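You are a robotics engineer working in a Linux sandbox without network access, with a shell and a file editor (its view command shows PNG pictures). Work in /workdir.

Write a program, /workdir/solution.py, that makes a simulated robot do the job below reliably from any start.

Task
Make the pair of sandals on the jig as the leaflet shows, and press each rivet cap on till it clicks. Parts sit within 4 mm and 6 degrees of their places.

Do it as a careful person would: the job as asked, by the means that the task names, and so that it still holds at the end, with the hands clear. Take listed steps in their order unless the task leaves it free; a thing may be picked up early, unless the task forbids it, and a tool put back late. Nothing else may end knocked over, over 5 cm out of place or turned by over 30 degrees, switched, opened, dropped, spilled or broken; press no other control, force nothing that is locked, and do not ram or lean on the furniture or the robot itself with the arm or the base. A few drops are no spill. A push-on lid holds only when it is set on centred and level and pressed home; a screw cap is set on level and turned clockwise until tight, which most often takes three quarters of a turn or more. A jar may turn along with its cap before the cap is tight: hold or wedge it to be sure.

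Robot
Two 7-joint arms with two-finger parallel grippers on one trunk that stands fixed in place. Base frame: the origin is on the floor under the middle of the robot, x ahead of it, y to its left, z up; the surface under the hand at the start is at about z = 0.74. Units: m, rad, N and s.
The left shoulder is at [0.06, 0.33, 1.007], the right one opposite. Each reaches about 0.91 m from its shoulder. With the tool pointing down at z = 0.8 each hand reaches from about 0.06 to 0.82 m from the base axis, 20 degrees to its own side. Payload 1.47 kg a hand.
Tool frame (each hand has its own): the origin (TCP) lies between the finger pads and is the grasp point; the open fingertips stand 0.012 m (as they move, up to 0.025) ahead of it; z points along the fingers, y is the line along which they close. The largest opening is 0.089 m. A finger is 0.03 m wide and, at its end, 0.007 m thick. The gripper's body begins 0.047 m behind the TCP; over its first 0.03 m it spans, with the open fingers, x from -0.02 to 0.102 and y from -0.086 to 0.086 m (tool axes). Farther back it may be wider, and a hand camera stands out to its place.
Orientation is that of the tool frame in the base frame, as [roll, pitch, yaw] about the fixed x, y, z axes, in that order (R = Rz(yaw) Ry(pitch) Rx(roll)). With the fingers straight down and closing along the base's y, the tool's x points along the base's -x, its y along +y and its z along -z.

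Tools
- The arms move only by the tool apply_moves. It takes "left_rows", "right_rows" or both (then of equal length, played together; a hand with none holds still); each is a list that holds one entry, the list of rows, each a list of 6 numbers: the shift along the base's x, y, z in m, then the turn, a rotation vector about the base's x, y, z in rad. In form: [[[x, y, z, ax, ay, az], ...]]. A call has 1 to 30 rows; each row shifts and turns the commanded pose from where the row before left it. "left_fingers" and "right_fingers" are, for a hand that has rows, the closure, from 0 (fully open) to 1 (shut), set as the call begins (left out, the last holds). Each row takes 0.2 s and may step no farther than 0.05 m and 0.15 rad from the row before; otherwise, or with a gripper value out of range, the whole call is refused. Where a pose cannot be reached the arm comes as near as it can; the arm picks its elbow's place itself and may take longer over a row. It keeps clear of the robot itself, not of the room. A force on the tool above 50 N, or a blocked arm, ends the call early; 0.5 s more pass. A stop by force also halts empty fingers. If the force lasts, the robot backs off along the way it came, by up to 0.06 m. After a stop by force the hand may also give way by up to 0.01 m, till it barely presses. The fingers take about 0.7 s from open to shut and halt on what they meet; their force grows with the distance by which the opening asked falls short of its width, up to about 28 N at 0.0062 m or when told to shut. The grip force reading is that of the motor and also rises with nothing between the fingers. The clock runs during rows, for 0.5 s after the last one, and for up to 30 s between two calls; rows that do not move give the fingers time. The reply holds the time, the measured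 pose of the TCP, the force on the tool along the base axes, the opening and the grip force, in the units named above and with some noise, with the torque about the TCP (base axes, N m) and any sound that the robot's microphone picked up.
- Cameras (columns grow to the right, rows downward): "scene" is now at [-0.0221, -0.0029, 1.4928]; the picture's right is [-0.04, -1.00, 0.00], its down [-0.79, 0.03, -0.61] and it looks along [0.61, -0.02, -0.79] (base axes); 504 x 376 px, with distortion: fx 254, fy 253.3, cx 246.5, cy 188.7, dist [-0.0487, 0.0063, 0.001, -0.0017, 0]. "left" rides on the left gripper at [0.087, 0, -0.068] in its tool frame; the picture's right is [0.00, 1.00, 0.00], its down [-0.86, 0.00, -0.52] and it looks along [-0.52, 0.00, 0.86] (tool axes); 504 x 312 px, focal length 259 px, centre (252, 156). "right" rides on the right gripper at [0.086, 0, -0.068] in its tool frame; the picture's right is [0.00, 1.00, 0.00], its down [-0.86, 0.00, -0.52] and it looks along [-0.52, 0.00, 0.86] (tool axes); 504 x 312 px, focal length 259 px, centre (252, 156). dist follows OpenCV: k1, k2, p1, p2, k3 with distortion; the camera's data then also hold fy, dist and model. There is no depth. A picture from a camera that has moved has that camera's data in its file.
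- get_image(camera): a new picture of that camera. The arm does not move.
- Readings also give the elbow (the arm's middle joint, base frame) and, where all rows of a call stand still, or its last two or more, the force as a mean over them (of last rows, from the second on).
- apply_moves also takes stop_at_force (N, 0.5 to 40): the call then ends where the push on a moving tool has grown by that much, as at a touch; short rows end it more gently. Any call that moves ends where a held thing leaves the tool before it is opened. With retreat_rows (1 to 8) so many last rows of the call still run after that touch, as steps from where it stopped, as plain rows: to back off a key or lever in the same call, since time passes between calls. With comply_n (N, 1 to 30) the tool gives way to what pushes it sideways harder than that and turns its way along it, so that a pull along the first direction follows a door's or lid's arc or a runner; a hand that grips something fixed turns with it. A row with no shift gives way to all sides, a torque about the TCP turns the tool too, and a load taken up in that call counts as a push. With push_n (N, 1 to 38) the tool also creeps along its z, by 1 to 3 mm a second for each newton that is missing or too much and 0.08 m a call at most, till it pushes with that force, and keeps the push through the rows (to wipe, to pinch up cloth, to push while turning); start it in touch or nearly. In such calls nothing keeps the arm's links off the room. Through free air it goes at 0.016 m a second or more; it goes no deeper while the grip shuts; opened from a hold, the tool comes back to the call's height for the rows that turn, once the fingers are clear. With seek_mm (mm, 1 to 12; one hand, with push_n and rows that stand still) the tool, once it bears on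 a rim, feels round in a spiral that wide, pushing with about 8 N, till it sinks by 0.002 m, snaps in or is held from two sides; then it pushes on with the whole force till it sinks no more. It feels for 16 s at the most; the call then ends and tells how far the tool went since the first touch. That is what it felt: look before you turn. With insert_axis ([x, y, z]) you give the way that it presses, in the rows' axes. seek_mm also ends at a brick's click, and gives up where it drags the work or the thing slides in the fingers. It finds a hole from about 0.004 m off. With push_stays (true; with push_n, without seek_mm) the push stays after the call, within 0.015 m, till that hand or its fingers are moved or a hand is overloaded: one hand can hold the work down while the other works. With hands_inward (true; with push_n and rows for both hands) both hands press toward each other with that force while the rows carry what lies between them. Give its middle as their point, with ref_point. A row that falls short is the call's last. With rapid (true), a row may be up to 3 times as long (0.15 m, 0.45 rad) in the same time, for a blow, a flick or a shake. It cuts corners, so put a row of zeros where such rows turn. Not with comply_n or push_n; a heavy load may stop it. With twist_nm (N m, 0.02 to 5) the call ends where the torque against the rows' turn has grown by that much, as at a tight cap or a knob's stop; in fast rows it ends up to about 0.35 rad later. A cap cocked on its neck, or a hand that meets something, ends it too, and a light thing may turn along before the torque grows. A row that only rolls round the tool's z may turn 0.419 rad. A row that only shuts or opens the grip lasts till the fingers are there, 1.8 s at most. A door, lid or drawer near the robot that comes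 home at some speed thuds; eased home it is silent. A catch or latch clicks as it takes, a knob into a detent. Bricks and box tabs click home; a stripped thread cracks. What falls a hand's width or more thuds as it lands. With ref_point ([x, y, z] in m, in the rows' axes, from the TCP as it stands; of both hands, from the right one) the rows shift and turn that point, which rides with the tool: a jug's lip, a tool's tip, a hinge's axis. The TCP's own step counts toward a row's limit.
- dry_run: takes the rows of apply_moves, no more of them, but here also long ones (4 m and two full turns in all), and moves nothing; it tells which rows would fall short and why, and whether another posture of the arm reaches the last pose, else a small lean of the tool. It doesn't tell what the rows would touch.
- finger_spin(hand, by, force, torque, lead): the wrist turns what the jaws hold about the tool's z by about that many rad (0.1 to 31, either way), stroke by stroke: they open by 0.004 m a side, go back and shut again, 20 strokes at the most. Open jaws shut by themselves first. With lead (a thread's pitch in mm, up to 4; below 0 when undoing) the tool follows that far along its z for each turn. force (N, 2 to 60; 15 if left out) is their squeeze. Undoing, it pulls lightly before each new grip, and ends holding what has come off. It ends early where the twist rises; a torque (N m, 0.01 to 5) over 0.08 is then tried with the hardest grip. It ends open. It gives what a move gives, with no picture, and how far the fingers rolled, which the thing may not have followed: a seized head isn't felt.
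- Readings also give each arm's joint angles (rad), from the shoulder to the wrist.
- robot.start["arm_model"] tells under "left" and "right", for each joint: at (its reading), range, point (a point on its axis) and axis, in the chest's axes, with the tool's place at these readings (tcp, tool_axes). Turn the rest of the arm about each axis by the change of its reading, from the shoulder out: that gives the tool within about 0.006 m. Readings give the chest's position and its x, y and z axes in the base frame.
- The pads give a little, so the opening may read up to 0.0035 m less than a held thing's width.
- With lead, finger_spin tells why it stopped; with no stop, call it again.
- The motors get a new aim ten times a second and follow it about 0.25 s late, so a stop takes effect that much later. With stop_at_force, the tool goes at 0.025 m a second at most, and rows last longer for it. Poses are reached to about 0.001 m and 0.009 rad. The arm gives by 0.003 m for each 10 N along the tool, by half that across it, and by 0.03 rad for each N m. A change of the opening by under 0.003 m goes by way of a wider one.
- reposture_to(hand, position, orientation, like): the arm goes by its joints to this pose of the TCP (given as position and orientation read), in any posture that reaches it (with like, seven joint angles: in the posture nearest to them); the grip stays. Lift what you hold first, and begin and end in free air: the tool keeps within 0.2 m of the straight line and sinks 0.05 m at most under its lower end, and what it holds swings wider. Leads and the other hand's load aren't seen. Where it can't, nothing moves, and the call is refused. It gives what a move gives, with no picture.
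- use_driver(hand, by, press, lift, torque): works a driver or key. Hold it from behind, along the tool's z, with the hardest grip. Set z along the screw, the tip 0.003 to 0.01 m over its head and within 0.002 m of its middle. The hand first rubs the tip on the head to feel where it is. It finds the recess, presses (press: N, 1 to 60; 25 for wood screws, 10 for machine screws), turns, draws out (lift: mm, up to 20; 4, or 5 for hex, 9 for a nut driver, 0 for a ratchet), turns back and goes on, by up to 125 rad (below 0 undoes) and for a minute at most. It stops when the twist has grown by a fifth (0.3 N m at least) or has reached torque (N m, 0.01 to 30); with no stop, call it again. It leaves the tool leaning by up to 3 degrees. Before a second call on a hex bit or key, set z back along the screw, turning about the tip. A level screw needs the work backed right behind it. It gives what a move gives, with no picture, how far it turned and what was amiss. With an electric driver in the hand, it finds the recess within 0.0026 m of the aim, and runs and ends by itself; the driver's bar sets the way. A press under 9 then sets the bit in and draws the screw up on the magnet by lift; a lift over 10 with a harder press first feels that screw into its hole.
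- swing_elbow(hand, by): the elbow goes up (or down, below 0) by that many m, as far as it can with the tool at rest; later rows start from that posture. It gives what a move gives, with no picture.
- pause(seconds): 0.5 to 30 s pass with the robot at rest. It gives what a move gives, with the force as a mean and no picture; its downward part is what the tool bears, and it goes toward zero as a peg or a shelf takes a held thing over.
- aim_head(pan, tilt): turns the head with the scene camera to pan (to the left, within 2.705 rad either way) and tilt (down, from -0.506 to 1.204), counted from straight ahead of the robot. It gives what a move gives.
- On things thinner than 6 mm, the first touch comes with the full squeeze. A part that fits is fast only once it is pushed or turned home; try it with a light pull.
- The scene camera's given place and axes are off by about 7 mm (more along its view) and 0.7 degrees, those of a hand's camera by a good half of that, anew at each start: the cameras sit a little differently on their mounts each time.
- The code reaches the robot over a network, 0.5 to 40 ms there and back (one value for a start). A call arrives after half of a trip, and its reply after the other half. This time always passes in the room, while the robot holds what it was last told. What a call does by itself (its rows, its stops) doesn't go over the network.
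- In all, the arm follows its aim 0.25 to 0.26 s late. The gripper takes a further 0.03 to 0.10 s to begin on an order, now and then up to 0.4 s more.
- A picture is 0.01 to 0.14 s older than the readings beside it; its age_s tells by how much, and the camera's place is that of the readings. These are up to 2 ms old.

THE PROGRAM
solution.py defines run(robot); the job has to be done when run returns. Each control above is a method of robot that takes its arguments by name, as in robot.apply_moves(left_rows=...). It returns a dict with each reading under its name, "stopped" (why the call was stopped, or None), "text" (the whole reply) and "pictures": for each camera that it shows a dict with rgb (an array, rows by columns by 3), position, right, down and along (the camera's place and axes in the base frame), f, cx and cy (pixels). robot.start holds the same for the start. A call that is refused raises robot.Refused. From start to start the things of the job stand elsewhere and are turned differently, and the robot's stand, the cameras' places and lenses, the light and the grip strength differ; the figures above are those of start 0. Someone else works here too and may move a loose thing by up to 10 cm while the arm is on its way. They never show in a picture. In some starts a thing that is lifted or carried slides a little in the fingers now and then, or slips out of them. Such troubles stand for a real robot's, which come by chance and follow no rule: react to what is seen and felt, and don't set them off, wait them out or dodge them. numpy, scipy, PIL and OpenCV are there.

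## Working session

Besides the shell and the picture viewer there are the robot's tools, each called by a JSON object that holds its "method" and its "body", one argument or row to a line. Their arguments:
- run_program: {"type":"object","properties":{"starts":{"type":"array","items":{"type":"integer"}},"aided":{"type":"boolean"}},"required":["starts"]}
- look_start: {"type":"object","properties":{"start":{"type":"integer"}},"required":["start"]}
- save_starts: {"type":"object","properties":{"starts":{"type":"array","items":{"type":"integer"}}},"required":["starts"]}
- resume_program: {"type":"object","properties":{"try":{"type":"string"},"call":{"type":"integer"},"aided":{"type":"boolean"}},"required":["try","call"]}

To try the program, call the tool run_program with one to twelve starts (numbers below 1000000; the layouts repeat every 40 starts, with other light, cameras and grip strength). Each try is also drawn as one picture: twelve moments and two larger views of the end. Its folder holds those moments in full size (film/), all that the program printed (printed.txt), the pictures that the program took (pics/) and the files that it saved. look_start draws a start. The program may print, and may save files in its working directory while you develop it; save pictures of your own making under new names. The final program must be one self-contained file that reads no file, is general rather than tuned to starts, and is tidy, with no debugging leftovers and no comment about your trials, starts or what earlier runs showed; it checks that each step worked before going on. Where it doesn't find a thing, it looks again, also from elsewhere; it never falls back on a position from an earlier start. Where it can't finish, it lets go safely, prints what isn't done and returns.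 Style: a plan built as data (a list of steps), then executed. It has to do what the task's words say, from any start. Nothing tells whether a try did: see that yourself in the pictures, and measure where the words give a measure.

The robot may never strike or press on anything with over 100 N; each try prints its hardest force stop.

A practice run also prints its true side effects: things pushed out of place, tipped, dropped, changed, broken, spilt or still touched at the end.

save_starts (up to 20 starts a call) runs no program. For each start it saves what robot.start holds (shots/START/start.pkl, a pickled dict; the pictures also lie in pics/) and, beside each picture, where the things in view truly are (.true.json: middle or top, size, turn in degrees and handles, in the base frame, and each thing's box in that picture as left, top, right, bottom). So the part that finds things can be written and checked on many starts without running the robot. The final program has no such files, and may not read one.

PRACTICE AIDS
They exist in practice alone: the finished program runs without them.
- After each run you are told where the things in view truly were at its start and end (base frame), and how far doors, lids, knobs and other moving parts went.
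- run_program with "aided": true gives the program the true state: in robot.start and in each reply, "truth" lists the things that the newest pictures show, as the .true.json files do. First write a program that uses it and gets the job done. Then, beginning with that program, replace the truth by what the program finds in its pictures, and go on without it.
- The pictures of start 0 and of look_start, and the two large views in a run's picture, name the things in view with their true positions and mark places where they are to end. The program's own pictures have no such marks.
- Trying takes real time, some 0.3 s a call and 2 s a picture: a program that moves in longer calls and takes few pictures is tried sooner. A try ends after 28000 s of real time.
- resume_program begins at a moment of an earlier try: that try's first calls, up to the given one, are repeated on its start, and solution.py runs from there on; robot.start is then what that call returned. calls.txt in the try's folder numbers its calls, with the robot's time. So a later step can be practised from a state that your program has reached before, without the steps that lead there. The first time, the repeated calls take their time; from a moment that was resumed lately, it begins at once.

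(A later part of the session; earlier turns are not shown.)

```bash
cd /workdir && cat src/job.py
```

```text
from grip import *
from contextlib import suppress
from itertools import dropwhile
from scipy.ndimage import maximum_filter1d
from scipy.spatial import cKDTree

# ---------------------------------------------------------------- the work

# For each sort of part: how far it sinks onto its seat, and how far above the seat it may stop.
ENTRY = {"sole": (POCKET_DEPTH, 0.0012), "footbed": (POST_TOP - SOLE_HEIGHT, 0.003),
         "strap": (POST_TOP - SOLE_HEIGHT - BED_HEIGHT, 0.0032), "cap": (0.005, 0.0028)}
CAP_SEAT, CAP_LEAD = 0.0292, 0.0009  # the height of a seated cap; how far beyond the post a held one is aimed
# Where to try again after a miss, in the tool's x and y; the camera judges x less well.
TRIALS = 0.001 * np.array([[0, 0], [0, 0], [-1.3, 0], [1.3, 0], [0, 1.2], [0, -1.2], [-2.4, 0], [2.4, 0]])
ATTEMPTS = 8


class Move:
    """Which hand takes a thing, how, and where the tool then goes: to the seat or to a free spot."""

    def __init__(self, hand, thing, grasp, goal, to_seat):
        self.hand, self.thing, self.grasp, self.goal, self.to_seat = hand, thing, grasp, goal, to_seat


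class Job:
    def __init__(self, robot):
        self.rig = Rig(robot)
        self.hands = self.rig.hands
        self.loose, self.built = [], {}
        self.sandals = {side: Pose([0, sign * POCKET_Y, -POCKET_DEPTH]) for side, sign in SIDES.items()}
        self.jigs, self.held, self.surveys = {}, None, 0

    # ------------------------------------------------------------ getting to know the bench

    def locate_jig(self):
        height = 0.74 + BOARD_HEIGHT + JIG_HEIGHT
        jig = find_jig(View(self.rig.robot.start["pictures"]["scene"]), height)
        for pan, tilt in ((0.0, 0.9), (0.3, 0.8), (-0.3, 1.0)):
            if jig is None:
                for hand in self.hands.values():
                    hand.go(Pose([0.4, SIDES[hand.side] * 0.36, 1.05], hand.aim.R))
                self.rig.call("aim_head", pan=pan, tilt=tilt)
                jig = find_jig(self.rig.picture("scene"), height)
        if jig is None:
            raise Trouble("the jig is nowhere to be seen")
        self.rig.jig = Pose(np.r_[jig.p[:2], height], about_z(jig.yaw))

    def calibrate(self, side):
        """Learn a hand camera's colours and mounting from views of the jig, and the jig's height by touch."""
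        hand, sign, views = self.hands[side], SIDES[side], []
        hand.other.park()
        for yaw, lean, distance, aside in ((np.pi / 2, 0.4, 0.2, 0.06), (np.pi, 0.0, 0.25, -0.07),
                                           (-np.pi / 2, 0.1, 0.25, 0.07), (0.3, -0.15, 0.2, -0.06)):
            target = self.rig.jig.p + about_z(sign * yaw) @ [0, sign * aside, 0]
            views += hand.look_from([viewpoint(target, distance, sign * yaw, lean - less) for less in (0, 0.2, 0.4)])
        hand.gains = white_balance(views, self.rig.jig)
        _, seen, share = calibrate([view.balance(hand.gains).correct(np.zeros(7)) for view in views], self.rig.jig, 0.02)
        if share < 0.7:
            raise Trouble(f"the {side} camera does not make out the jig")
        above = Pose(seen([-0.09, 0, tip_depth(0) + 0.006]), attitude(sign * np.pi / 2))
        hand.fly(above.raised(0.02))
        hand.move(above, opening=0.0, rest=3)
        touched = hand.move(above.raised(-0.012), pace=0.001, stop_at_force=2.5)["stopped"]
        height = hand.pose.p[2] - tip_depth(0)
        hand.move(hand.overhead(above), opening=FULL_OPENING)
        if not touched or abs(height - seen.p[2]) > 0.004:
            raise Trouble(f"the {side} hand does not feel the jig where it sees it")
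        hand.mount, self.jigs[side], share = calibrate(views, Pose(np.r_[seen.p[:2], height], seen.R), 2e-5)
        self.rig.jig = self.jigs[side]
        log("calibrated", side, np.round(hand.mount * 1e3, 1), np.round(self.rig.jig.p, 4), round(self.rig.jig.yaw, 4), round(share, 2))

    def survey(self, kinds=tuple(SHAPES)):
        """Look over the table for loose parts; each survey looks from somewhere else than the last."""
        found, jig = [], self.rig.jig
        inward, yaw = ((0.0, 0.0), (0.1, 0.4), (0.05, -0.4))[self.surveys % 3]
        self.surveys += 1
        for hand in self.hands.values():
            hand.rise()
        for hand in sorted(self.hands.values(), key=lambda hand: abs(hand.pose.p[1])):
            sign, views = SIDES[hand.side], []
            hand.other.park()
            for x, y, lean in ((0.0, 0.245, 0.35), (-0.11, 0.31, 0.2), (-0.11, 0.15, 0.2)):
                place = jig([x, sign * (y - inward), 0.235])
                views += hand.look_from([Pose(place, attitude(np.pi + sign * yaw, lean + more)) for more in (0, -0.2, 0.2)])
            for kind in sorted(kinds, key=lambda kind: kind == "cap"):
                for lead in views[-1:] if kind.split()[-1] in ("sole", "footbed") else views[::-1]:
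                    group = [view for view in views if view is not lead] + [lead]
                    found += self.loose_in(kind, group, jig([0, sign * 0.22, 0]), 0.32, found)
        found = [Thing("cap", Pose(thing.middle), thing.score) if thing.sort == "cap" else thing for thing in found]
        self.loose = distinct([thing for thing in self.loose if thing.kind not in kinds] + found)
        log("survey", [(t.kind, round(t.score, 2), np.round(t.middle, 3).tolist(), int(np.degrees(t.pose.tilt))) for t in self.loose])

    def loose_in(self, kind, views, around, reach, found=()):
        """The parts of a kind in the views, without those that are built in, and without posts taken for caps."""
        known = [thing for thing in [*found, *self.built.values()] if thing.kind == kind]
        things = find(kind, views, self.rig.jig, around, reach, known)
        if kind == "cap":
            soles = [thing for thing in [*self.built.values(), *self.loose, *found] if thing.sort == "sole"]
            posts = [views[-1].project(sole.pose(np.c_[POSTS, np.full(4, z)])) for sole in soles for z in (0.018, 0.028)]
            things = [cap for cap in things if all(
                np.linalg.norm(pixels - views[-1].project(cap.pose.p), axis=1).min() * np.linalg.norm(
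                    cap.pose.p - views[-1].eye.p) / views[-1].focal[0] > 0.007 for pixels in posts)]
        return [thing for thing in things if not any(thing.same_as(part) for part in self.built.values())]

    def obstacles(self, but=None):
        """Points on everything that stands on the table."""
        board = np.array([[BOARD_X[0], BOARD_SIDE], [BOARD_X[0], -BOARD_SIDE],
                          [BOARD_X[1], -BOARD_SIDE], [BOARD_X[1], BOARD_SIDE]])
        rim = resample(board, 0.004)[0]
        fixed = self.rig.jig(np.r_[JIG.points, np.c_[rim, np.full(len(rim), -JIG_HEIGHT)]])
        return np.concatenate([fixed] + [thing.cloud for thing in [*self.loose, *self.built.values()] if thing is not but])

    # ------------------------------------------------------------ choosing a move

    def seats(self, kind, side, post, jig):
        """The poses in which a part sits right on a sandal."""
        sandal, sort = jig @ self.sandals[side], kind.split()[-1]
        if sort == "cap":
            return [sandal @ Pose([*POSTS[post], CAP_SEAT], about_z(-np.sign(POSTS[post, 1]) * np.pi / 2))]
        if sort == "strap":
            place = [STRAPS[kind.split()[0]][3], 0, SOLE_HEIGHT + BED_HEIGHT]
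            return [sandal @ Pose(place, about_z(yaw)) for yaw in (0, np.pi)]
        return [sandal.raised(SOLE_HEIGHT if sort == "footbed" else 0)]

    def takings(self, thing, to_seat):
        """The ways to take a thing that are clear of its neighbours, as (cost, hand, grasp), the cheapest first."""
        cloud, ways = self.obstacles(thing), []
        for grasp in grasps(thing):
            room = hand_room(grasp.tool, grasp.opening, grasp.width, cloud)
            for hand in self.hands.values() if room > -0.0005 and (grasp.use == "fit" or not to_seat) else ():
                step = hand.aim.step_to(grasp.tool)
                near = np.linalg.norm(step[:3]) < 0.2
                cost = grasp.cost + 2 * ramp(room, 0.004, 0) + (0.5 * np.linalg.norm(step[3:]) if near else 1.6)
                if np.linalg.norm((grasp.tool.p - hand.chain.points[0])[:2]) < 0.8:
                    ways.append((cost, hand, grasp))
        return sorted(ways, key=lambda way: way[0])

    def cheapest(self, thing, to_seat, goals, most_effort=np.inf):
        """The easiest move of a thing; goals(hand, grasp) gives the cost and the tool pose at its far end."""
        best, least = None, np.inf
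        for cost, hand, grasp in self.takings(thing, to_seat):
            if cost < least:
                effort = hand.effort(grasp.tool)
                cost += effort if effort < most_effort else np.inf
            if cost < least:
                more, goal = goals(hand, grasp)
                more += 0.1 * np.linalg.norm(turn_of(goal.R @ grasp.tool.R.T)) if goal else 0
                if cost + more < least:
                    best, least = Move(hand, thing, grasp, goal, to_seat), cost + more
        return best

    def choose(self, thing, seats):
        """Straight to a seat if a hand can do that, else to a free spot from which one can."""
        known = {}

        def at_seat(hand, grasp):
            tools = [seat @ grasp.hold.inv() for seat in seats]
            key = (hand.side, *np.round(tools[0].p, 2), *np.round(tools[0].R[:, 0], 2))
            if key not in known:
                known[key] = [hand.effort(tool, tool.raised(0.04)) for tool in tools]
            return min(zip(known[key], tools), key=lambda way: way[0])

        def at_spot(hand, grasp):
            key = (hand.side, *np.round(grasp.hold.p, 3), *np.round(grasp.hold.R[2], 1))
            if key not in known:
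                known[key] = self.free_spot(hand, thing, grasp, seats[0].p if seats else thing.middle)
            return known[key]

        for most_effort in (4.0, np.inf):
            direct = self.cheapest(thing, True, at_seat, most_effort) if seats and is_upright(thing) else None
            move = direct or self.cheapest(thing, False, at_spot, most_effort)
            if move:
                return move

    def free_spot(self, hand, thing, grasp, seat):
        """The cost and the tool pose of setting a held thing down on the board, handy for going on to its seat."""
        jig, cloud = self.rig.jig, self.obstacles(thing)
        skin, ways = grasp.hold(np.r_[thing.shape.corners, thing.shape.corners * [1, 0.3, 1]]), []
        shoulders = sorted((each.chain.points[0, :2] for each in self.hands.values()), key=lambda p: np.linalg.norm(p - seat[:2]))
        shoulders = shoulders if np.linalg.norm(shoulders[1] - seat[:2]) < 0.7 else shoulders[:1]
        standing, lying = cKDTree(cloud[:, :2]), at_rest(grasp.tool @ grasp.hold)
        for yaw in np.radians(np.arange(0, 360, 30)):
            R = attitude(yaw, TIPPING_LEAN) if grasp.use == "tip" else about_z(yaw) @ lying.R @ grasp.hold.R.T
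            body = skin @ R.T
            for x, y in product((-0.16, -0.11, -0.04, 0.0, 0.04), np.arange(-0.32, 0.33, 0.04)):
                place = jig([x, y, -JIG_HEIGHT])
                tool = Pose(place - np.r_[body[:, :2].mean(0), body[:, 2].min()], R)
                apart = standing.query(tool(skin)[::3, :2])[0].min()
                handy = any(0.29 < np.linalg.norm(place[:2] - shoulder) < 0.62 for shoulder in shoulders)
                if floor_under(jig, place) < jig.p[2] and apart > 0.018 and handy:
                    cost = 2 * np.linalg.norm(place - thing.middle) + 2 * ramp(apart, 0.05, 0.018)
                    ways.append((cost + abs(wrap(yaw)) * (grasp.use != "tip"), tool))
        best = (np.inf, None)
        clear = (way for way in sorted(ways, key=lambda way: way[0]) if hand_room(way[1], grasp.opening, grasp.width, cloud) > 0.004)
        for count, (cost, tool) in enumerate(clear):
            if cost > best[0] or count > (60 if best[1] else 200):
                break
            best = min(best, (cost + hand.effort(tool), tool), key=lambda way: way[0])
        return best

    # ------------------------------------------------------------ handling

    def hover(self, move):
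        """Over the grasp, with the fingertips above the thing."""
        tips = move.grasp.tool([[x, 0, tip_depth(move.grasp.opening)] for x in (-FINGER_HALF, FINGER_HALF)])
        return move.grasp.tool.raised(move.thing.cloud[:, 2].max() + 0.02 - tips[:, 2].min())

    def overlook(self, thing, move):
        """A view of a thing from as nearly straight above as a hand can give, if possible by the one that takes it."""
        cloud, ways = self.obstacles(), []
        nearest = {"cap": 0.15, "strap": 0.17}.get(thing.sort, 0.24)
        for hand, yaw, lean, more in product(self.hands.values(), np.radians(np.arange(0, 360, 30)),
                                             (0.45, 0.25, 0.05), (0, 0.04, 0.08)):
            pose = viewpoint(thing.middle, nearest + more, yaw, lean).shifted(about_z(yaw) @ [0.13 * (0.45 - lean), 0, 0])
            cost = 2 * (0.45 - lean) + 15 * more + 3 * np.linalg.norm((thing.middle - hand.chain.points[0])[:2])
            if move:
                cost += 4 * (hand is not move.hand) + 0.3 * np.linalg.norm(turn_of(pose.R @ move.grasp.tool.R.T))
            ways.append((cost, hand, pose))
        least, best = np.inf, None
        for cost, hand, pose in sorted(ways, key=lambda way: way[0]):
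            if cost < least and hand_room(pose, FULL_OPENING, FULL_OPENING, cloud) > 0.012 and (
                    pose.p[2] > self.rig.jig.p[2] + 0.02):
                cost += hand.effort(pose)
                least, best = (cost, (hand, pose)) if cost < least else (least, best)
        if best is None:
            raise Trouble(f"no hand can look at the {thing.kind}")
        hand, pose = best
        hand.other.park(pose)
        hand.fly(pose, opening=FULL_OPENING)
        return hand.look()

    def approach(self, thing, seats):
        """Look at a thing from above and from over its grasp till both views agree; it may be moved meanwhile."""
        top, confirmed = None, False
        for _ in range(10):
            move = self.choose(thing, seats)
            if top is None:
                top = self.overlook(thing, move)
                thing, confirmed = self.find_again(thing, [top])
                continue
            if move is None:
                raise Trouble(f"no hand can take the {thing.kind} where it lies")
            step = move.hand.aim.step_to(self.hover(move))
            if confirmed and np.linalg.norm(step[:3]) < 0.02 and np.linalg.norm(step[3:]) < 0.45:
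                return move
            move.hand.other.park(move.grasp.tool, move.goal)
            move.hand.reach(self.hover(move), opening=max(move.grasp.opening, 0.04))
            thing, confirmed = self.find_again(thing, [top, move.hand.look()])
            top = top if confirmed else None
        raise Trouble(f"the {thing.kind} is not seen clearly")
< truncated lines 251-301 >
..."Bring the held thing over a pose, in a straight line and no higher than it has to go."""
        hand, start = self.held.hand, self.held.hand.aim
        q, cost = hand.clear_postures(goal.raised(0.04))
        if not len(q):
            raise Trouble(f"the {hand.side} hand cannot bring the {self.held.kind} there")
        end = q[(cost + 0.08 * np.abs(q - hand.joints).sum(1)).argmin()]
        across = hand.chain.forward(np.linspace(hand.joints, end, 24))[3][:, :, 1]
        sweep = np.diff(np.unwrap(np.arctan2(across[:, 1], across[:, 0]))).sum()
        rest = turn_of(about_z(-sweep) @ goal.R @ start.R.T)
        strides, turns = np.linalg.norm(goal.p - start.p) / 0.025, abs(sweep) / 0.12
        tips = box_corners((-FINGER_HALF, FINGER_HALF), (-0.035, 0.035), (tip_depth(hand.opening),))
        skin = np.r_[self.held.pose(SHAPES[self.held.kind].corners), tips]
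        outline = np.r_[skin, hand.chain.HAND_BALLS[:, :3]]
        sizes = np.r_[np.zeros(len(skin)), hand.chain.HAND_BALLS[:, 3]]
        for delay in (0.2, 0.0, 0.5, 0.8):  # the turn begins once the thing is away from the table's edge and the rack
            shares = np.r_[np.linspace(0, delay, int(np.ceil(delay * strides)), endpoint=False),
                           np.linspace(delay, 1, int(max((1 - delay) * strides, turns)) + 2)]
            path = [Pose(start.p + share * (goal.p - start.p), about_z(sweep * turned) @ turn(rest * turned) @ start.R)
                    for share, turned in zip(shares, ramp(shares, delay, 1))]
            if min(self.rig.room_left(pose.raised(0.05)(outline), sizes) for pose in path[1:]) > 0.005:
                break
        cloud, heights = self.obstacles(), []
        for pose in path:
            near = cKDTree(pose(skin)[:, :2]).query(cloud[:, :2], distance_upper_bound=0.04)[0] < 1
            level = max(cloud[near, 2].max(initial=0) + 0.014, self.rig.jig.p[2] + 0.022)
            heights.append(level - (skin @ pose.R.T)[:, 2].min())
        heights = maximum_filter1d(heights, 3)
        path = [Pose(np.r_[pose.p[:2], height], pose.R) for pose, height in zip(path, heights)]
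        hand.move(*path, rest=1)
        self.held.check()
        if np.linalg.norm(hand.pose.step_to(path[-1])) > 0.02 or hand.chain.strain(hand.joints[None])[0] > cost.min() + 1.5:
            hand.fly(path[-1])

    def set_down(self, goal, depth=0.012):
        """Lower the held thing till it touches, and let go."""
        hand = self.held.hand
        hand.go(goal.raised(0.008))
        hand.move(goal.raised(-depth), pace=0.0015, stop_at_force=2.5)
        self.held.check()
        self.loose.append(Thing(self.held.kind, at_rest(hand.pose @ self.held.pose)))
        self.let_go()

    def let_go(self):
        hand, self.held = self.held.hand, None
        hand.send([STILL] * 3, opening=min(hand.opening + 0.012, FULL_OPENING))
        hand.move(hand.aim.shifted(0.015 * (UP - hand.aim.R[:, 2])), pace=0.015)

    def put_aside(self, move):
        """Set the held thing down on a free spot; one that did not stand right is tipped over on the way."""
        held = self.held
        if move.grasp.use == "tip":
            held.hand.fly(move.goal.raised(0.05))
        else:
            self.carry(move.goal)
        held.look()
        lowest = (move.goal @ held.pose)(SHAPES[held.kind].corners)[:, 2].min()
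        self.set_down(move.goal.raised(self.rig.jig.p[2] - JIG_HEIGHT - lowest))

    def line_up(self, side, post):
        """Bring the held part just over its seat, looking at both on the way down. Gives the seat."""
        held, hand = self.held, self.held.hand
        for _ in range(4):
            seats = self.seats(held.kind, side, post, self.jig_in(held.look(), hand))
            seat = min(seats, key=lambda seat: np.linalg.norm(hand.aim.step_to(seat @ held.pose.inv())))
            ready = (seat @ held.pose.inv()).raised(ENTRY[held.sort][0] + 0.004)
            step = hand.aim.step_to(ready)
            hand.go(Pose(np.r_[ready.p[:2], max(ready.p[2], hand.aim.p[2])], ready.R), ready, pace=0.02)
            if np.linalg.norm(step * [1, 1, 0.3, 0.1, 0.1, 0.1]) < 0.003:
                break
        return seat

    def insert(self, side, post):
        """Lower the held part onto its seat, a cap till it clicks. Where it stops short, lift it and try close by."""
        held, hand = self.held, self.held.hand
        (depth, allowance), is_cap = ENTRY[held.sort], held.sort == "cap"
        self.rig.sounds.clear()
        for trial in TRIALS - [CAP_LEAD * is_cap, 0]:
            seat = self.line_up(side, post)
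            goal = Pose(seat.p - hand.pose.R @ (held.pose.p - np.r_[trial, 0]), hand.aim.R)
            hand.go(goal.raised(depth + 0.002))
            hand.move(goal.raised(-0.003), pace=0.0015, stop_at_force=3 if is_cap else 4)
            held.check()
            log("   inserted", trial * 1e3, np.round(seat.step_to(hand.pose @ held.pose) * 1e3, 1))
            if self.press_home(goal.p[2] + allowance) if is_cap else hand.pose.p[2] < goal.p[2] + allowance:
                return seat
            held.check()
            hand.move(hand.aim.raised(goal.p[2] + depth + 0.005 - hand.aim.p[2]), pace=0.01)
        raise Trouble(f"the {held.kind} does not go onto its seat")

    def press_home(self, height):
        """Press the held cap on; while the tool is above this height, only gently. Tells whether it has clicked."""
        hand = self.held.hand
        if hand.pose.p[2] > height and not self.rig.clicked():
            hand.bear_down(8)
        if hand.pose.p[2] < height and not self.rig.clicked():
            hand.move(hand.aim.raised(-0.012), pace=0.001, stop_at_force=14)
        log("   pressed", round((hand.pose.p[2] - height) * 1e3 + 2.8, 1), self.rig.sounds)
        return self.rig.clicked()

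    def jig_in(self, view, hand):
        """The jig as this view shows it, which takes out most of what the arm's readings are off by."""
        jig = self.jigs[hand.side]
        for part in self.built.values():
            view.hide_shape(part.shape, part.pose)
        seen, share = fit_pose([view], JIG, jig, np.r_[4e-4, 4e-4, 5e-5, 1e-4, 1e-4, 0.002], (3, 2))
        log("   jig", np.round(jig.step_to(seen) * 1e3, 1), round(share, 2))
        return seen if share > 0.6 else jig

    def release(self, seat, side):
        """Let go of the held part. Unless it has clicked, look whether it sits right; if not, it is loose again."""
        hand, kind = self.held.hand, self.held.kind
        self.let_go()
        if kind == "cap":
            return Thing(kind, seat)
        self.loose.append(Thing(kind, seat))
        hand.go(hand.aim.raised(0.02), opening=FULL_OPENING)
        view = hand.look()
        thing = fitted(kind, [view], seat, (4, 3, 2, 2))
        off = (thing.pose(thing.shape.corners) - seat(thing.shape.corners))[:, 2].max()
        log("   check", kind, round(thing.score, 2), np.round(seat.step_to(thing.pose) * 1e3, 1), "high %.1f" % (off * 1e3), round(agreement(thing, view), 2))
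        if agreement(thing, view) < 0.5 or np.linalg.norm(thing.pose.p - seat.p) > 0.004 or (
                off > (0.003 if thing.sort == "sole" else 0.005)):
            raise Trouble(f"the {kind} does not sit right")
        if thing.sort == "sole":
            found = self.jig_in(view, hand).inv() @ thing.pose
            self.sandals[side] = Pose(np.r_[found.p[:2], -POCKET_DEPTH], about_z(found.yaw))
            log("   sandal", np.round(found.p * 1e3, 1), round(found.yaw, 4))
        self.loose.pop()
        return thing

    # ------------------------------------------------------------ the steps

    def next_up(self, kind, side):
        """The loose thing to take next: one of this kind, or where all are hemmed in, what stands in the way."""
        jig = self.rig.jig

        def rank(thing):
            failures = sum(np.linalg.norm((pose.p - thing.middle)[:2]) < 0.05 for _, pose in self.rig.shunned)
            return floor_under(jig, thing.middle) < jig.p[2], failures, -SIDES[side] * thing.middle[1]

        things = sorted((thing for thing in self.loose if thing.kind == kind), key=rank)
        if not things:
            raise Trouble(f"no {kind} is to be seen")
        hemmed = cKDTree(things[0].cloud)
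        neighbours = sorted((hemmed.query(other.cloud)[0].min(), index) for index, other in enumerate(self.loose))
        things += [self.loose[index] for gap, index in neighbours if gap < 0.04]
        return next((thing for thing in things if self.takings(thing, False)), things[0])

    def fit(self, kind, side, post=None):
        """One step of the leaflet: a part goes onto a sandal, if need be by way of a free spot."""
        on_hand = sum(thing.kind == kind for thing in [*self.loose, *self.built.values()])
        if on_hand < sum(step[2:3] == (kind,) for step in plan()):
            self.survey((kind,))
        for _ in range(5):
            thing = self.next_up(kind, side)
            move = self.approach(thing, self.seats(kind, side, post, self.rig.jig) if thing.kind == kind else [])
            log("move", move.hand.side, thing.kind, "seat" if move.to_seat else "aside", np.round(move.goal.p, 3))
            self.take(move)
            if move.to_seat:
                self.carry(move.goal)
                self.built[kind, side, post] = self.release(self.insert(side, post), side)
                return
            self.put_aside(move)
        raise Trouble(f"the {kind} cannot be taken so that it fits")

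    def empty_hand(self, hand):
        """A cap that slips can get caught in the fingers' links. Open them close over the middle of the board."""
        cloud, jig = self.obstacles(), self.rig.jig
        spots = [Pose(jig([x, SIDES[hand.side] * y, tip_depth(0) - JIG_HEIGHT + 0.015]), attitude(yaw))
                 for x, y, yaw in product((-0.03, 0.03, -0.09), (0.25, 0.2, 0.3), (np.pi, np.pi / 2, -np.pi / 2))]
        spot = min(spots, key=lambda spot: hand.effort(spot) + np.linalg.norm(hand.aim.step_to(spot)[3:]) + 10 * ramp(
            hand_room(spot, FULL_OPENING, 0, cloud), 0.03, 0) + 10 * np.linalg.norm(spot.p - spots[0].p))
        hand.other.park(spot)
        hand.fly(spot)
        for opening in np.linspace(0, FULL_OPENING, 5)[1:]:
            hand.send([STILL] * 2, opening=opening)

    def recover(self):
        """Put back what is still held, note where a dropped thing fell, and get both hands up."""
        held = self.held
        if self.rig.heading and (not held or held.is_there()):
            self.rig.shunned.append(self.rig.heading)
        if held and held.is_there():
            with suppress(Trouble):
                self.carry(held.move.grasp.tool)
                self.set_down(held.move.grasp.tool)
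        if self.held and held.is_there():
            with suppress(Trouble):
                self.set_down(held.hand.aim, depth=0.2)
        lost, self.held = self.held, None
        if lost and lost.kind == "cap":
            self.empty_hand(lost.hand)
        elif lost:
            back = (lost.move.grasp.tool.p - lost.hand.pose.p) * [1, 1, 0]
            back *= min(1, 0.09 / max(np.linalg.norm(back), 0.01))  # a slip is noticed a moment late
            fallen = Thing(lost.kind, at_rest(lost.hand.pose @ lost.pose).shifted(back))
            self.loose.append(Thing(lost.kind, fallen.pose.raised(
                floor_under(self.rig.jig, fallen.middle) - fallen.cloud[:, 2].min())))
        for hand in self.hands.values() if self.rig.jig else ():
            hand.rise()

    def withdraw(self):
        if self.rig.jig:
            for hand in sorted(self.hands.values(), key=lambda hand: SIDES[hand.side] * hand.pose.p[1]):
                hand.park()


def at_rest(pose):
    """The pose with the axis that is nearest to upright set upright."""
    axis = max(np.r_[pose.R.T, -pose.R.T], key=lambda axis: axis[2])
    return Pose(pose.p, turn(unit(np.cross(axis, UP)) * np.arccos(min(axis[2], 1))) @ pose.R)


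class Held:
    """A part in a hand, with its pose in the tool's axes."""

    def __init__(self, move, pose):
        self.move, self.hand, self.kind, self.sort, self.pose = move, move.hand, move.thing.kind, move.thing.sort, pose
        self.measured = False

    def is_there(self):
        return self.hand.opening > 0.6 * self.move.grasp.width

    def check(self):
        if not self.is_there():
            raise Trouble(f"the {self.kind} slipped out of the fingers")

    def look(self):
        """Measure how the part sits in the fingers. Gives the view, with the part marked as hiding what is behind."""
        self.check()
        view, shape = self.hand.look(), SHAPES[self.kind]
        spread = np.array([7e-4, 3e-4, 0.0015, 0.003, 0.02, 0.003] if self.kind == "cap" else
                          [0.003, 5e-4, 0.002, 0.02, 0.05, 0.02])
        pose, share = fit_pose([view], shape, self.pose, spread, (6, 4, 3, 2, 2), [view.tool])
        if share < 0.75 and self.kind != "cap":
            wide = fit_pose([view], shape, self.pose, spread * [3, 2, 2, 2, 2, 4], (20, 12, 6, 4, 3, 2, 2), [view.tool])
            pose, share = wide if wide[1] > share + 0.1 else (pose, share)
        log("   held", self.kind, round(share, 2), np.round(self.pose.step_to(pose) * 1e3, 1), np.round(pose.p * 1e3, 1))
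        if share > (0.8 if self.kind == "cap" else 0.5):
            self.pose = pose
        self.measured = share > 0.5
        view.hide_shape(shape, view.tool @ self.pose)
        return view


def plan():
    """The steps in their order, each as its name, its action and that action's arguments."""
    steps = [("find the jig", Job.locate_jig)]
    steps += [(f"set up the {side} camera", Job.calibrate, side) for side in ("right", "left")]
    steps += [("look over the parts", Job.survey)]
    for part in ("{} sole", "{} footbed", "red strap", "brown strap"):
        steps += [(f"{part.format(side)} on the {side} sandal", Job.fit, part.format(side), side) for side in SIDES]
    steps += [(f"cap {post + 1} of the {side} sandal", Job.fit, "cap", side, post)
              for side in SIDES for post in range(len(POSTS))]
    return steps + [("take the hands away", Job.withdraw)]


def carry_out(job, name, action, *arguments):
    """Try a step till it has worked, putting things in order after each setback. Tells whether it has."""
    job.rig.shunned, job.rig.berth = [], 0.0
    log("==", name, _mark(job, name))
    for _ in range(ATTEMPTS):
        try:
            action(job, *arguments)
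            return True
        except Trouble as trouble:
            print(f"{name}: {trouble}")
            log("TROUBLE", trouble)
        with suppress(Trouble):
            job.recover()
    return False


def run(robot):
    job = Job(robot)
    left_over = list(dropwhile(lambda step: carry_out(job, *step), plan()))
    if left_over:
        with suppress(Trouble):
            job.withdraw()
    print("Not done: " + "; ".join(step[0] for step in left_over) if left_over else "Both sandals are made.")
```

```bash
cd /workdir && cat src/arm.py
```

```text
from find import *
from itertools import islice, permutations, product

# ---------------------------------------------------------------- the robot

FULL_OPENING = 0.089
TRAVEL_HEIGHT = 0.115
SHOULDER_RADIUS = 0.11
STILL = [0.0] * 6


class Trouble(Exception):
    """A step did not go as it should."""


class Rig:
    """The robot with its latest readings, and the room around the jig that its arms keep to."""

    def __init__(self, robot):
        self.robot, self.readings, self.jig, self.sounds = robot, robot.start, None, []
        self.hands = {side: Hand(self, side) for side in SIDES}
        self.heading, self.shunned = None, []  # where a hand was last sent, and where that went wrong
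        self.berth = 0.0  # more room for the rack, once an arm has touched something

    def call(self, control, **arguments):
        try:
            self.readings = getattr(self.robot, control)(**arguments)
        except self.robot.Refused as refusal:
            raise Trouble(f"{control} was refused: {refusal}")
        self.sounds += [str(self.readings["heard"])] if "heard" in self.readings else []
        if "blocked" in (self.readings["stopped"] or ""):
            self.berth = min(self.berth + 0.012, 0.036)
        return self.readings

    def clicked(self):
        return any("snap" in sound or "click" in sound for sound in self.sounds)

    def picture(self, camera):
        return View(self.robot.get_image(camera=camera)["pictures"][camera])

    def room_left(self, centres, radii):
        """How far balls stay from the table, from the rack beside it and from the leaflet behind the jig."""
        x, y, z = np.moveaxis(self.jig.inv()(centres), -1, 0)
        table = np.where(x > TABLE_FRONT, z + JIG_HEIGHT, np.hypot(x - TABLE_FRONT, np.maximum(z + JIG_HEIGHT, 0)))
        leaflet = np.max([0.6 * (z + JIG_HEIGHT) - 0.8 * (x - BOARD_X[1]), np.abs(y) - 0.26, z - 0.24], 0)
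        rack = np.maximum(x - RACK_END, y - RACK_SIDE) - self.berth
        return (np.min([table, rack, leaflet], 0) - radii).min(-1)


class Hand:
    """One arm with its gripper and its camera."""

    def __init__(self, rig, side):
        self.rig, self.side = rig, side
        self.chain = Chain(rig.readings["arm_model"][side], np.array(rig.readings["chest position"]))
        self.mount, self.gains, self.bias = np.zeros(7), np.ones(3), np.zeros(3)
        self.aim, self.arrivals = self.pose, 0

    def reading(self, name):
        return np.array(self.rig.readings[f"{self.side}_{name}"])

    @property
    def pose(self):
        axes = Rotation.from_euler("xyz", self.reading("orientation")).as_matrix()
        return Pose(self.reading("position") - self.bias, axes)

    @property
    def opening(self):
        return float(self.reading("width"))

    @property
    def joints(self):
        return self.reading("joint angles")

    @property
    def other(self):
        return self.rig.hands["left" if self.side == "right" else "right"]

    def look(self):
        """A picture; it also tells by how much the position readings differ from the camera's."""
        view = self.rig.picture(self.side).correct(self.mount).balance(self.gains)
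        view.tool = view.given @ CAMERA.inv()
        self.bias += 0.6 * np.clip(self.pose.p - view.tool.p, -0.001, 0.001)
        return view.hide_fingers(view.tool, self.opening)

    def send(self, rows, opening=None, **options):
        if opening is not None:
            options[f"{self.side}_fingers"] = float(np.clip(1 - opening / FULL_OPENING, 0, 1))
        for first in range(0, len(rows), 30):
            options[f"{self.side}_rows"] = [np.array(rows[first:first + 30]).tolist()]
            reply = self.rig.call("apply_moves", **options)
            if reply["stopped"]:
                break
        return reply

    def move(self, *goals, pace=0.04, rest=0, **options):
        """Go straight from one pose to the next, by pace metres a row at most."""
        rows, self.rig.heading = [], (self, goals[-1])
        for start, goal in zip((self.aim,) + goals, goals):
            step = start.step_to(goal)
            count = int(np.ceil(max(np.linalg.norm(step[:3]) / pace, np.linalg.norm(step[3:]) / 0.14) - 1e-6))
            rows += [step / max(count, 1)] * count
        reply = self.send((rows or [STILL]) + [STILL] * rest, **options)
        self.aim = goals[-1]
        if reply["stopped"] or any("out of reach" in key for key in reply):
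            self.aim, self.arrivals = self.pose, 0
        return reply

    def go(self, *goals, **options):
        """A move through free air, which has to arrive. The hand lands with some scatter; its mean trims the aim."""
        reply = self.move(*goals, rest=1, **options)
        miss = goals[-1].step_to(self.pose)
        if reply["stopped"] or np.linalg.norm(miss[:3]) > 0.008 or np.linalg.norm(miss[3:]) > 0.05:
            raise Trouble(f"the {self.side} hand did not arrive: {reply['stopped'] or 'out of reach'}")
        self.arrivals += 1
        self.aim = self.aim.nudged(np.r_[miss[:3] / min(self.arrivals, 5), miss[3:] * (np.abs(miss[3:]) > 0.005)])

    def bear_down(self, push):
        """Push along the fingers with a steady force, giving way sideways, so that what is held centres itself."""
        self.send([STILL] * 6, push_n=push, comply_n=2)
        self.aim, self.arrivals = self.pose, 0

    def room(self, q):
        """How far each posture keeps the arm from the furniture, and wrist and hand from the two shoulders."""
        centres, radii = self.chain.balls(q)
        gaps = [self.rig.room_left(centres[:, :-1], radii[:-1])]
        for shoulder in (self.chain.points[1], self.other.chain.points[1]):
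            away = np.maximum(centres[:, 5:] - shoulder, [-np.inf, -np.inf, 0])
            gaps.append((np.linalg.norm(away, axis=-1) - radii[5:] - SHOULDER_RADIUS).min(1))
        return np.min(gaps, 0)

    def clear_postures(self, *poses):
        """The postures at the first pose whose swivel is clear of the furniture at all, with what speaks against each."""
        cost = np.zeros(len(self.chain.SWIVELS))
        for pose in poses[::-1]:
            q, reached = self.chain.postures(pose)
            room = self.room(q)
            here = self.chain.strain(q) + ramp(room, 0.04, 0) + 5 * ramp(room, 0.012, 0)
            cost = np.maximum(cost, np.where(reached & (room > 0), here, np.inf))
            if np.isinf(cost).all():
                break
        return q[np.isfinite(cost)], cost[np.isfinite(cost)]

    def effort(self, pose, *further):
        """What speaks against a pose: the strain of coming down to it, reaching across, and setbacks there."""
        steps = [pose.step_to(bad) for hand, bad in self.rig.shunned if hand is self]
        setbacks = sum(np.linalg.norm(step[:3]) < 0.04 and np.linalg.norm(step[3:]) < 0.5 for step in steps)
        strain = self.clear_postures(self.overhead(pose), *further, pose)[1].min(initial=np.inf)
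        return strain + 4 * ramp(-SIDES[self.side] * pose.p[1], 0.16, 0.3) + 2 * setbacks

    def look_from(self, poses):
        """A picture from the best of these poses, the earlier ones being preferred; none if all are out of reach."""
        costs = [self.effort(pose) + 1.5 * order for order, pose in enumerate(poses)]
        if np.isinf(min(costs)):
            return []
        self.fly(poses[int(np.argmin(costs))], opening=FULL_OPENING)
        return [self.look()]

    def apart(self, own, others):
        """For each of this arm's postures, how far it stays from the other arm in any of its postures."""
        (centres, radii), (balls, sizes) = self.chain.balls(own), self.other.chain.balls(others)
        gaps = np.linalg.norm(centres[:, :, None, None] - balls, axis=-1) - radii[:, None, None] - sizes
        return gaps.min((1, 2, 3))

    def way_is_clear(self, start, end, floor):
        way = np.linspace(start, end, 24)
        tips = self.chain.balls(way)[0][:, -1]
        return tips[:, 2].min() > min(floor, tips[0, 2] - 0.003) and all(
            gaps.min() > min(0, gaps[0] - 0.005) for gaps in (self.room(way), self.apart(way, self.other.joints[None])))

    def overhead(self, pose):
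        """The pose at travelling height, drawn in where the arm would be at full stretch."""
        above = pose.raised(max(0.0, self.rig.jig.p[2] + TRAVEL_HEIGHT - pose.p[2]))
        out = (above.p - 0.25 * above.R[:, 2] - self.chain.points[0]) * [1, 1, 0]
        return above.shifted(-unit(out) * np.clip(np.linalg.norm(out) - 0.69, 0, above.p[2] - pose.p[2]))

    def ways_over(self, pose):
        """Lists of poses with their postures that lead over a pose on a clear way, the best first."""
        goal, floor = self.overhead(pose), self.rig.jig.p[2] + TRAVEL_HEIGHT - 0.025
        q, cost = self.clear_postures(goal, pose)
        ends = q[np.argsort(cost + 0.08 * np.abs(q - self.joints).sum(1))][:6]
        yield from islice(([(goal, end)] for end in ends if self.way_is_clear(self.joints, end, floor)), 2)
        places = (self.pose.p + goal.p) / 2 + 0.07 * UP, self.rig.jig([-0.08, SIDES[self.side] * 0.25, 0.22])
        for place, yaw in product(places, (np.pi, np.pi / 2, -np.pi / 2)):
            between = Pose(place, attitude(yaw))
            q, cost = self.clear_postures(between)
            if len(q) and self.way_is_clear(self.joints, q[cost.argmin()], floor):
                yield from islice(([(between, q[cost.argmin()]), (goal, end)] for end in ends
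                                   if self.way_is_clear(q[cost.argmin()], end, floor)), 1)

    def take_posture(self, pose, joints):
        reply = self.rig.call("reposture_to", hand=self.side, position=pose.p.tolist(), like=joints.tolist(),
                              orientation=Rotation.from_matrix(pose.R).as_euler("xyz").tolist())
        self.aim, self.arrivals = self.pose if reply["stopped"] else pose, 0
        if reply["stopped"]:
            raise Trouble(f"the {self.side} arm was stopped: {reply['stopped']}")

    def rise(self):
        if self.overhead(self.pose).p[2] > self.pose.p[2] + 0.005:
            self.move(self.overhead(self.pose))

    def fly(self, goal, **options):
        """Go up, over and down to a pose in free air."""
        self.rise()
        self.rig.heading = self, goal
        for way in self.ways_over(goal):
            try:
                for pose, joints in way:
                    self.take_posture(pose, joints)
            except Trouble:
                if self.rig.readings["stopped"]:
                    raise
            else:
                return self.go(goal, **options)
        raise Trouble(f"the {self.side} hand finds no clear way")

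    def reach(self, goal, **options):
        """Go to a pose in free air: straight if it is close by, else by way of the travelling height."""
        step = self.aim.step_to(goal)
        if np.linalg.norm(step[:3]) < 0.13 and np.linalg.norm(step[3:]) < 0.5:
            q, cost = self.clear_postures(goal)
            if len(q) and np.abs(q[cost < cost.min() + 1] - self.joints).max(1).min() < 0.8:
                between = Pose(np.r_[goal.p[:2], max(goal.p[2], self.aim.p[2])], goal.R)
                return self.go(Pose(np.r_[self.aim.p[:2], between.p[2]], self.aim.R), between, goal, **options)
        self.fly(goal, **options)

    def park(self, *busy):
        """Wait at the hand's own side, or high up, where the other arm has room to reach these poses."""
        others = [self.other.joints[None]]
        for pose in busy:
            for ends in permutations((pose, self.other.overhead(pose))):
                q, cost = self.other.clear_postures(*ends)
                others.append(q[np.argsort(cost)[:4]])
        aside = self.rig.jig.p[1] + (0.6 if self.side == "left" else -0.37)
        places = [Pose([x, aside, self.rig.jig.p[2] + height], attitude(np.pi)) for x, height in ((0.3, 0.24), (0.66, 0.3))]
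        places.append(Pose([0.5, SIDES[self.side] * 0.32, 1.5], attitude(np.pi, 1.3)))
        ways = []
        for order, place in enumerate(places):
            there = np.linalg.norm(self.pose.p - place.p) < 0.02
            q, cost = self.clear_postures(place)
            if len(q):
                gap = self.apart(self.joints[None] if there else q[[cost.argmin()]], np.concatenate(others))[0]
                ways.append((max(0.08 - gap, 0) + (-0.01 if there else 0.001 * order), there, place))
        _, there, place = min(ways, key=lambda way: way[0])
        if not there:
            self.fly(place)


def viewpoint(target, distance, yaw, lean):
    """The tool pose from which a hand's camera has a point in the middle of its picture."""
    R = attitude(yaw, lean)
    return Pose(target - R @ CAMERA([0, 0, distance]), R)
```

```bash
cd /workdir && sed -n 248,304p src/job.py
```

```text
            thing, confirmed = self.find_again(thing, [top, move.hand.look()])
            top = top if confirmed else None
        raise Trouble(f"the {thing.kind} is not seen clearly")

    def find_again(self, thing, views):
        """The thing in the last view, and whether the view before bears that out."""
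        def nearest(some, reach):
            seen = self.loose_in(thing.kind, some, thing.middle, reach)
            if thing.sort != "cap":
                seen = distinct(seen + [best_fit(thing.kind, some, [thing.pose])])
            others = [other for other in self.loose if other is not thing]
            seen = [each for each in seen if each.score > 0.4 and (
                each.same_as(thing) or not any(each.same_as(other) and each.kind == other.kind for other in others))]
            return min(seen, key=lambda each: np.linalg.norm(each.middle - thing.middle), default=None)

        both = nearest(views, 0.04) if len(views) > 1 else None
        confirmed = both is not None and all(agreement(both, view) > 0.5 for view in views)
        seen = both if confirmed else nearest(views[-1:], 0.15)
        self.loose.remove(thing)
        if seen is None:
            raise Trouble(f"the {thing.kind} is no longer where it was")
        if seen.sort == "cap":
            seen = with_open_end_found(seen, views if confirmed else views[-1:])
            rise = rise_to_rest(seen, self.rig.jig)
            seen.pose = seen.pose.raised(rise if abs(rise) < 0.003 else 0)
        self.loose.append(seen)
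        log("   seen", seen.kind, round(seen.score, 2), np.round(seen.middle, 4), "tilt", int(np.degrees(seen.pose.tilt)), "confirmed" if confirmed else "", both and [round(agreement(both, v), 2) for v in views])
        return seen, confirmed

    def take(self, move):
        hand, grasp = move.hand, move.grasp
        hand.go(self.hover(move), opening=grasp.opening)
        hand.go(self.hover(move).raised(-0.01))
        for _ in range(2):
            blocked = hand.move(grasp.tool, pace=0.005, stop_at_force=6, rest=1)["stopped"]
            if blocked or np.linalg.norm(hand.pose.p - grasp.tool.p) < 0.0015:
                break
            hand.aim = hand.pose
        if blocked and hand.pose.p[2] > grasp.tool.p[2] + 0.002:
            raise Trouble(f"the fingers met something on their way down to the {move.thing.kind}")
        hand.send([STILL] * 4, opening=0.0)
        if abs(hand.opening - grasp.width) > (0.0045 if grasp.use == "shift" else min(0.004, 0.14 * grasp.width)):
            hand.send([STILL] * 3, opening=grasp.opening)
            raise Trouble(f"the fingers did not close on the {move.thing.kind} as they should")
        self.loose.remove(move.thing)
        place = (hand.pose.inv() @ grasp.tool @ grasp.hold).p
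        self.held = Held(move, Pose([place[0], grasp.hold.p[1], place[2]], grasp.hold.R))
        hand.go(grasp.tool.raised(0.02), pace=0.01)
        self.held.look()
        if move.to_seat and not self.held.measured:
            raise Trouble(f"the {self.held.kind} does not sit in the fingers as it should")

    def carry(self, goal):
        """Bring the held thing over a pose, in a straight line and no higher than it has to go."""
        hand, start = self.held.hand, self.held.hand.aim
        q, cost = hand.clear_postures(goal.raised(0.04))
        if not len(q):
```

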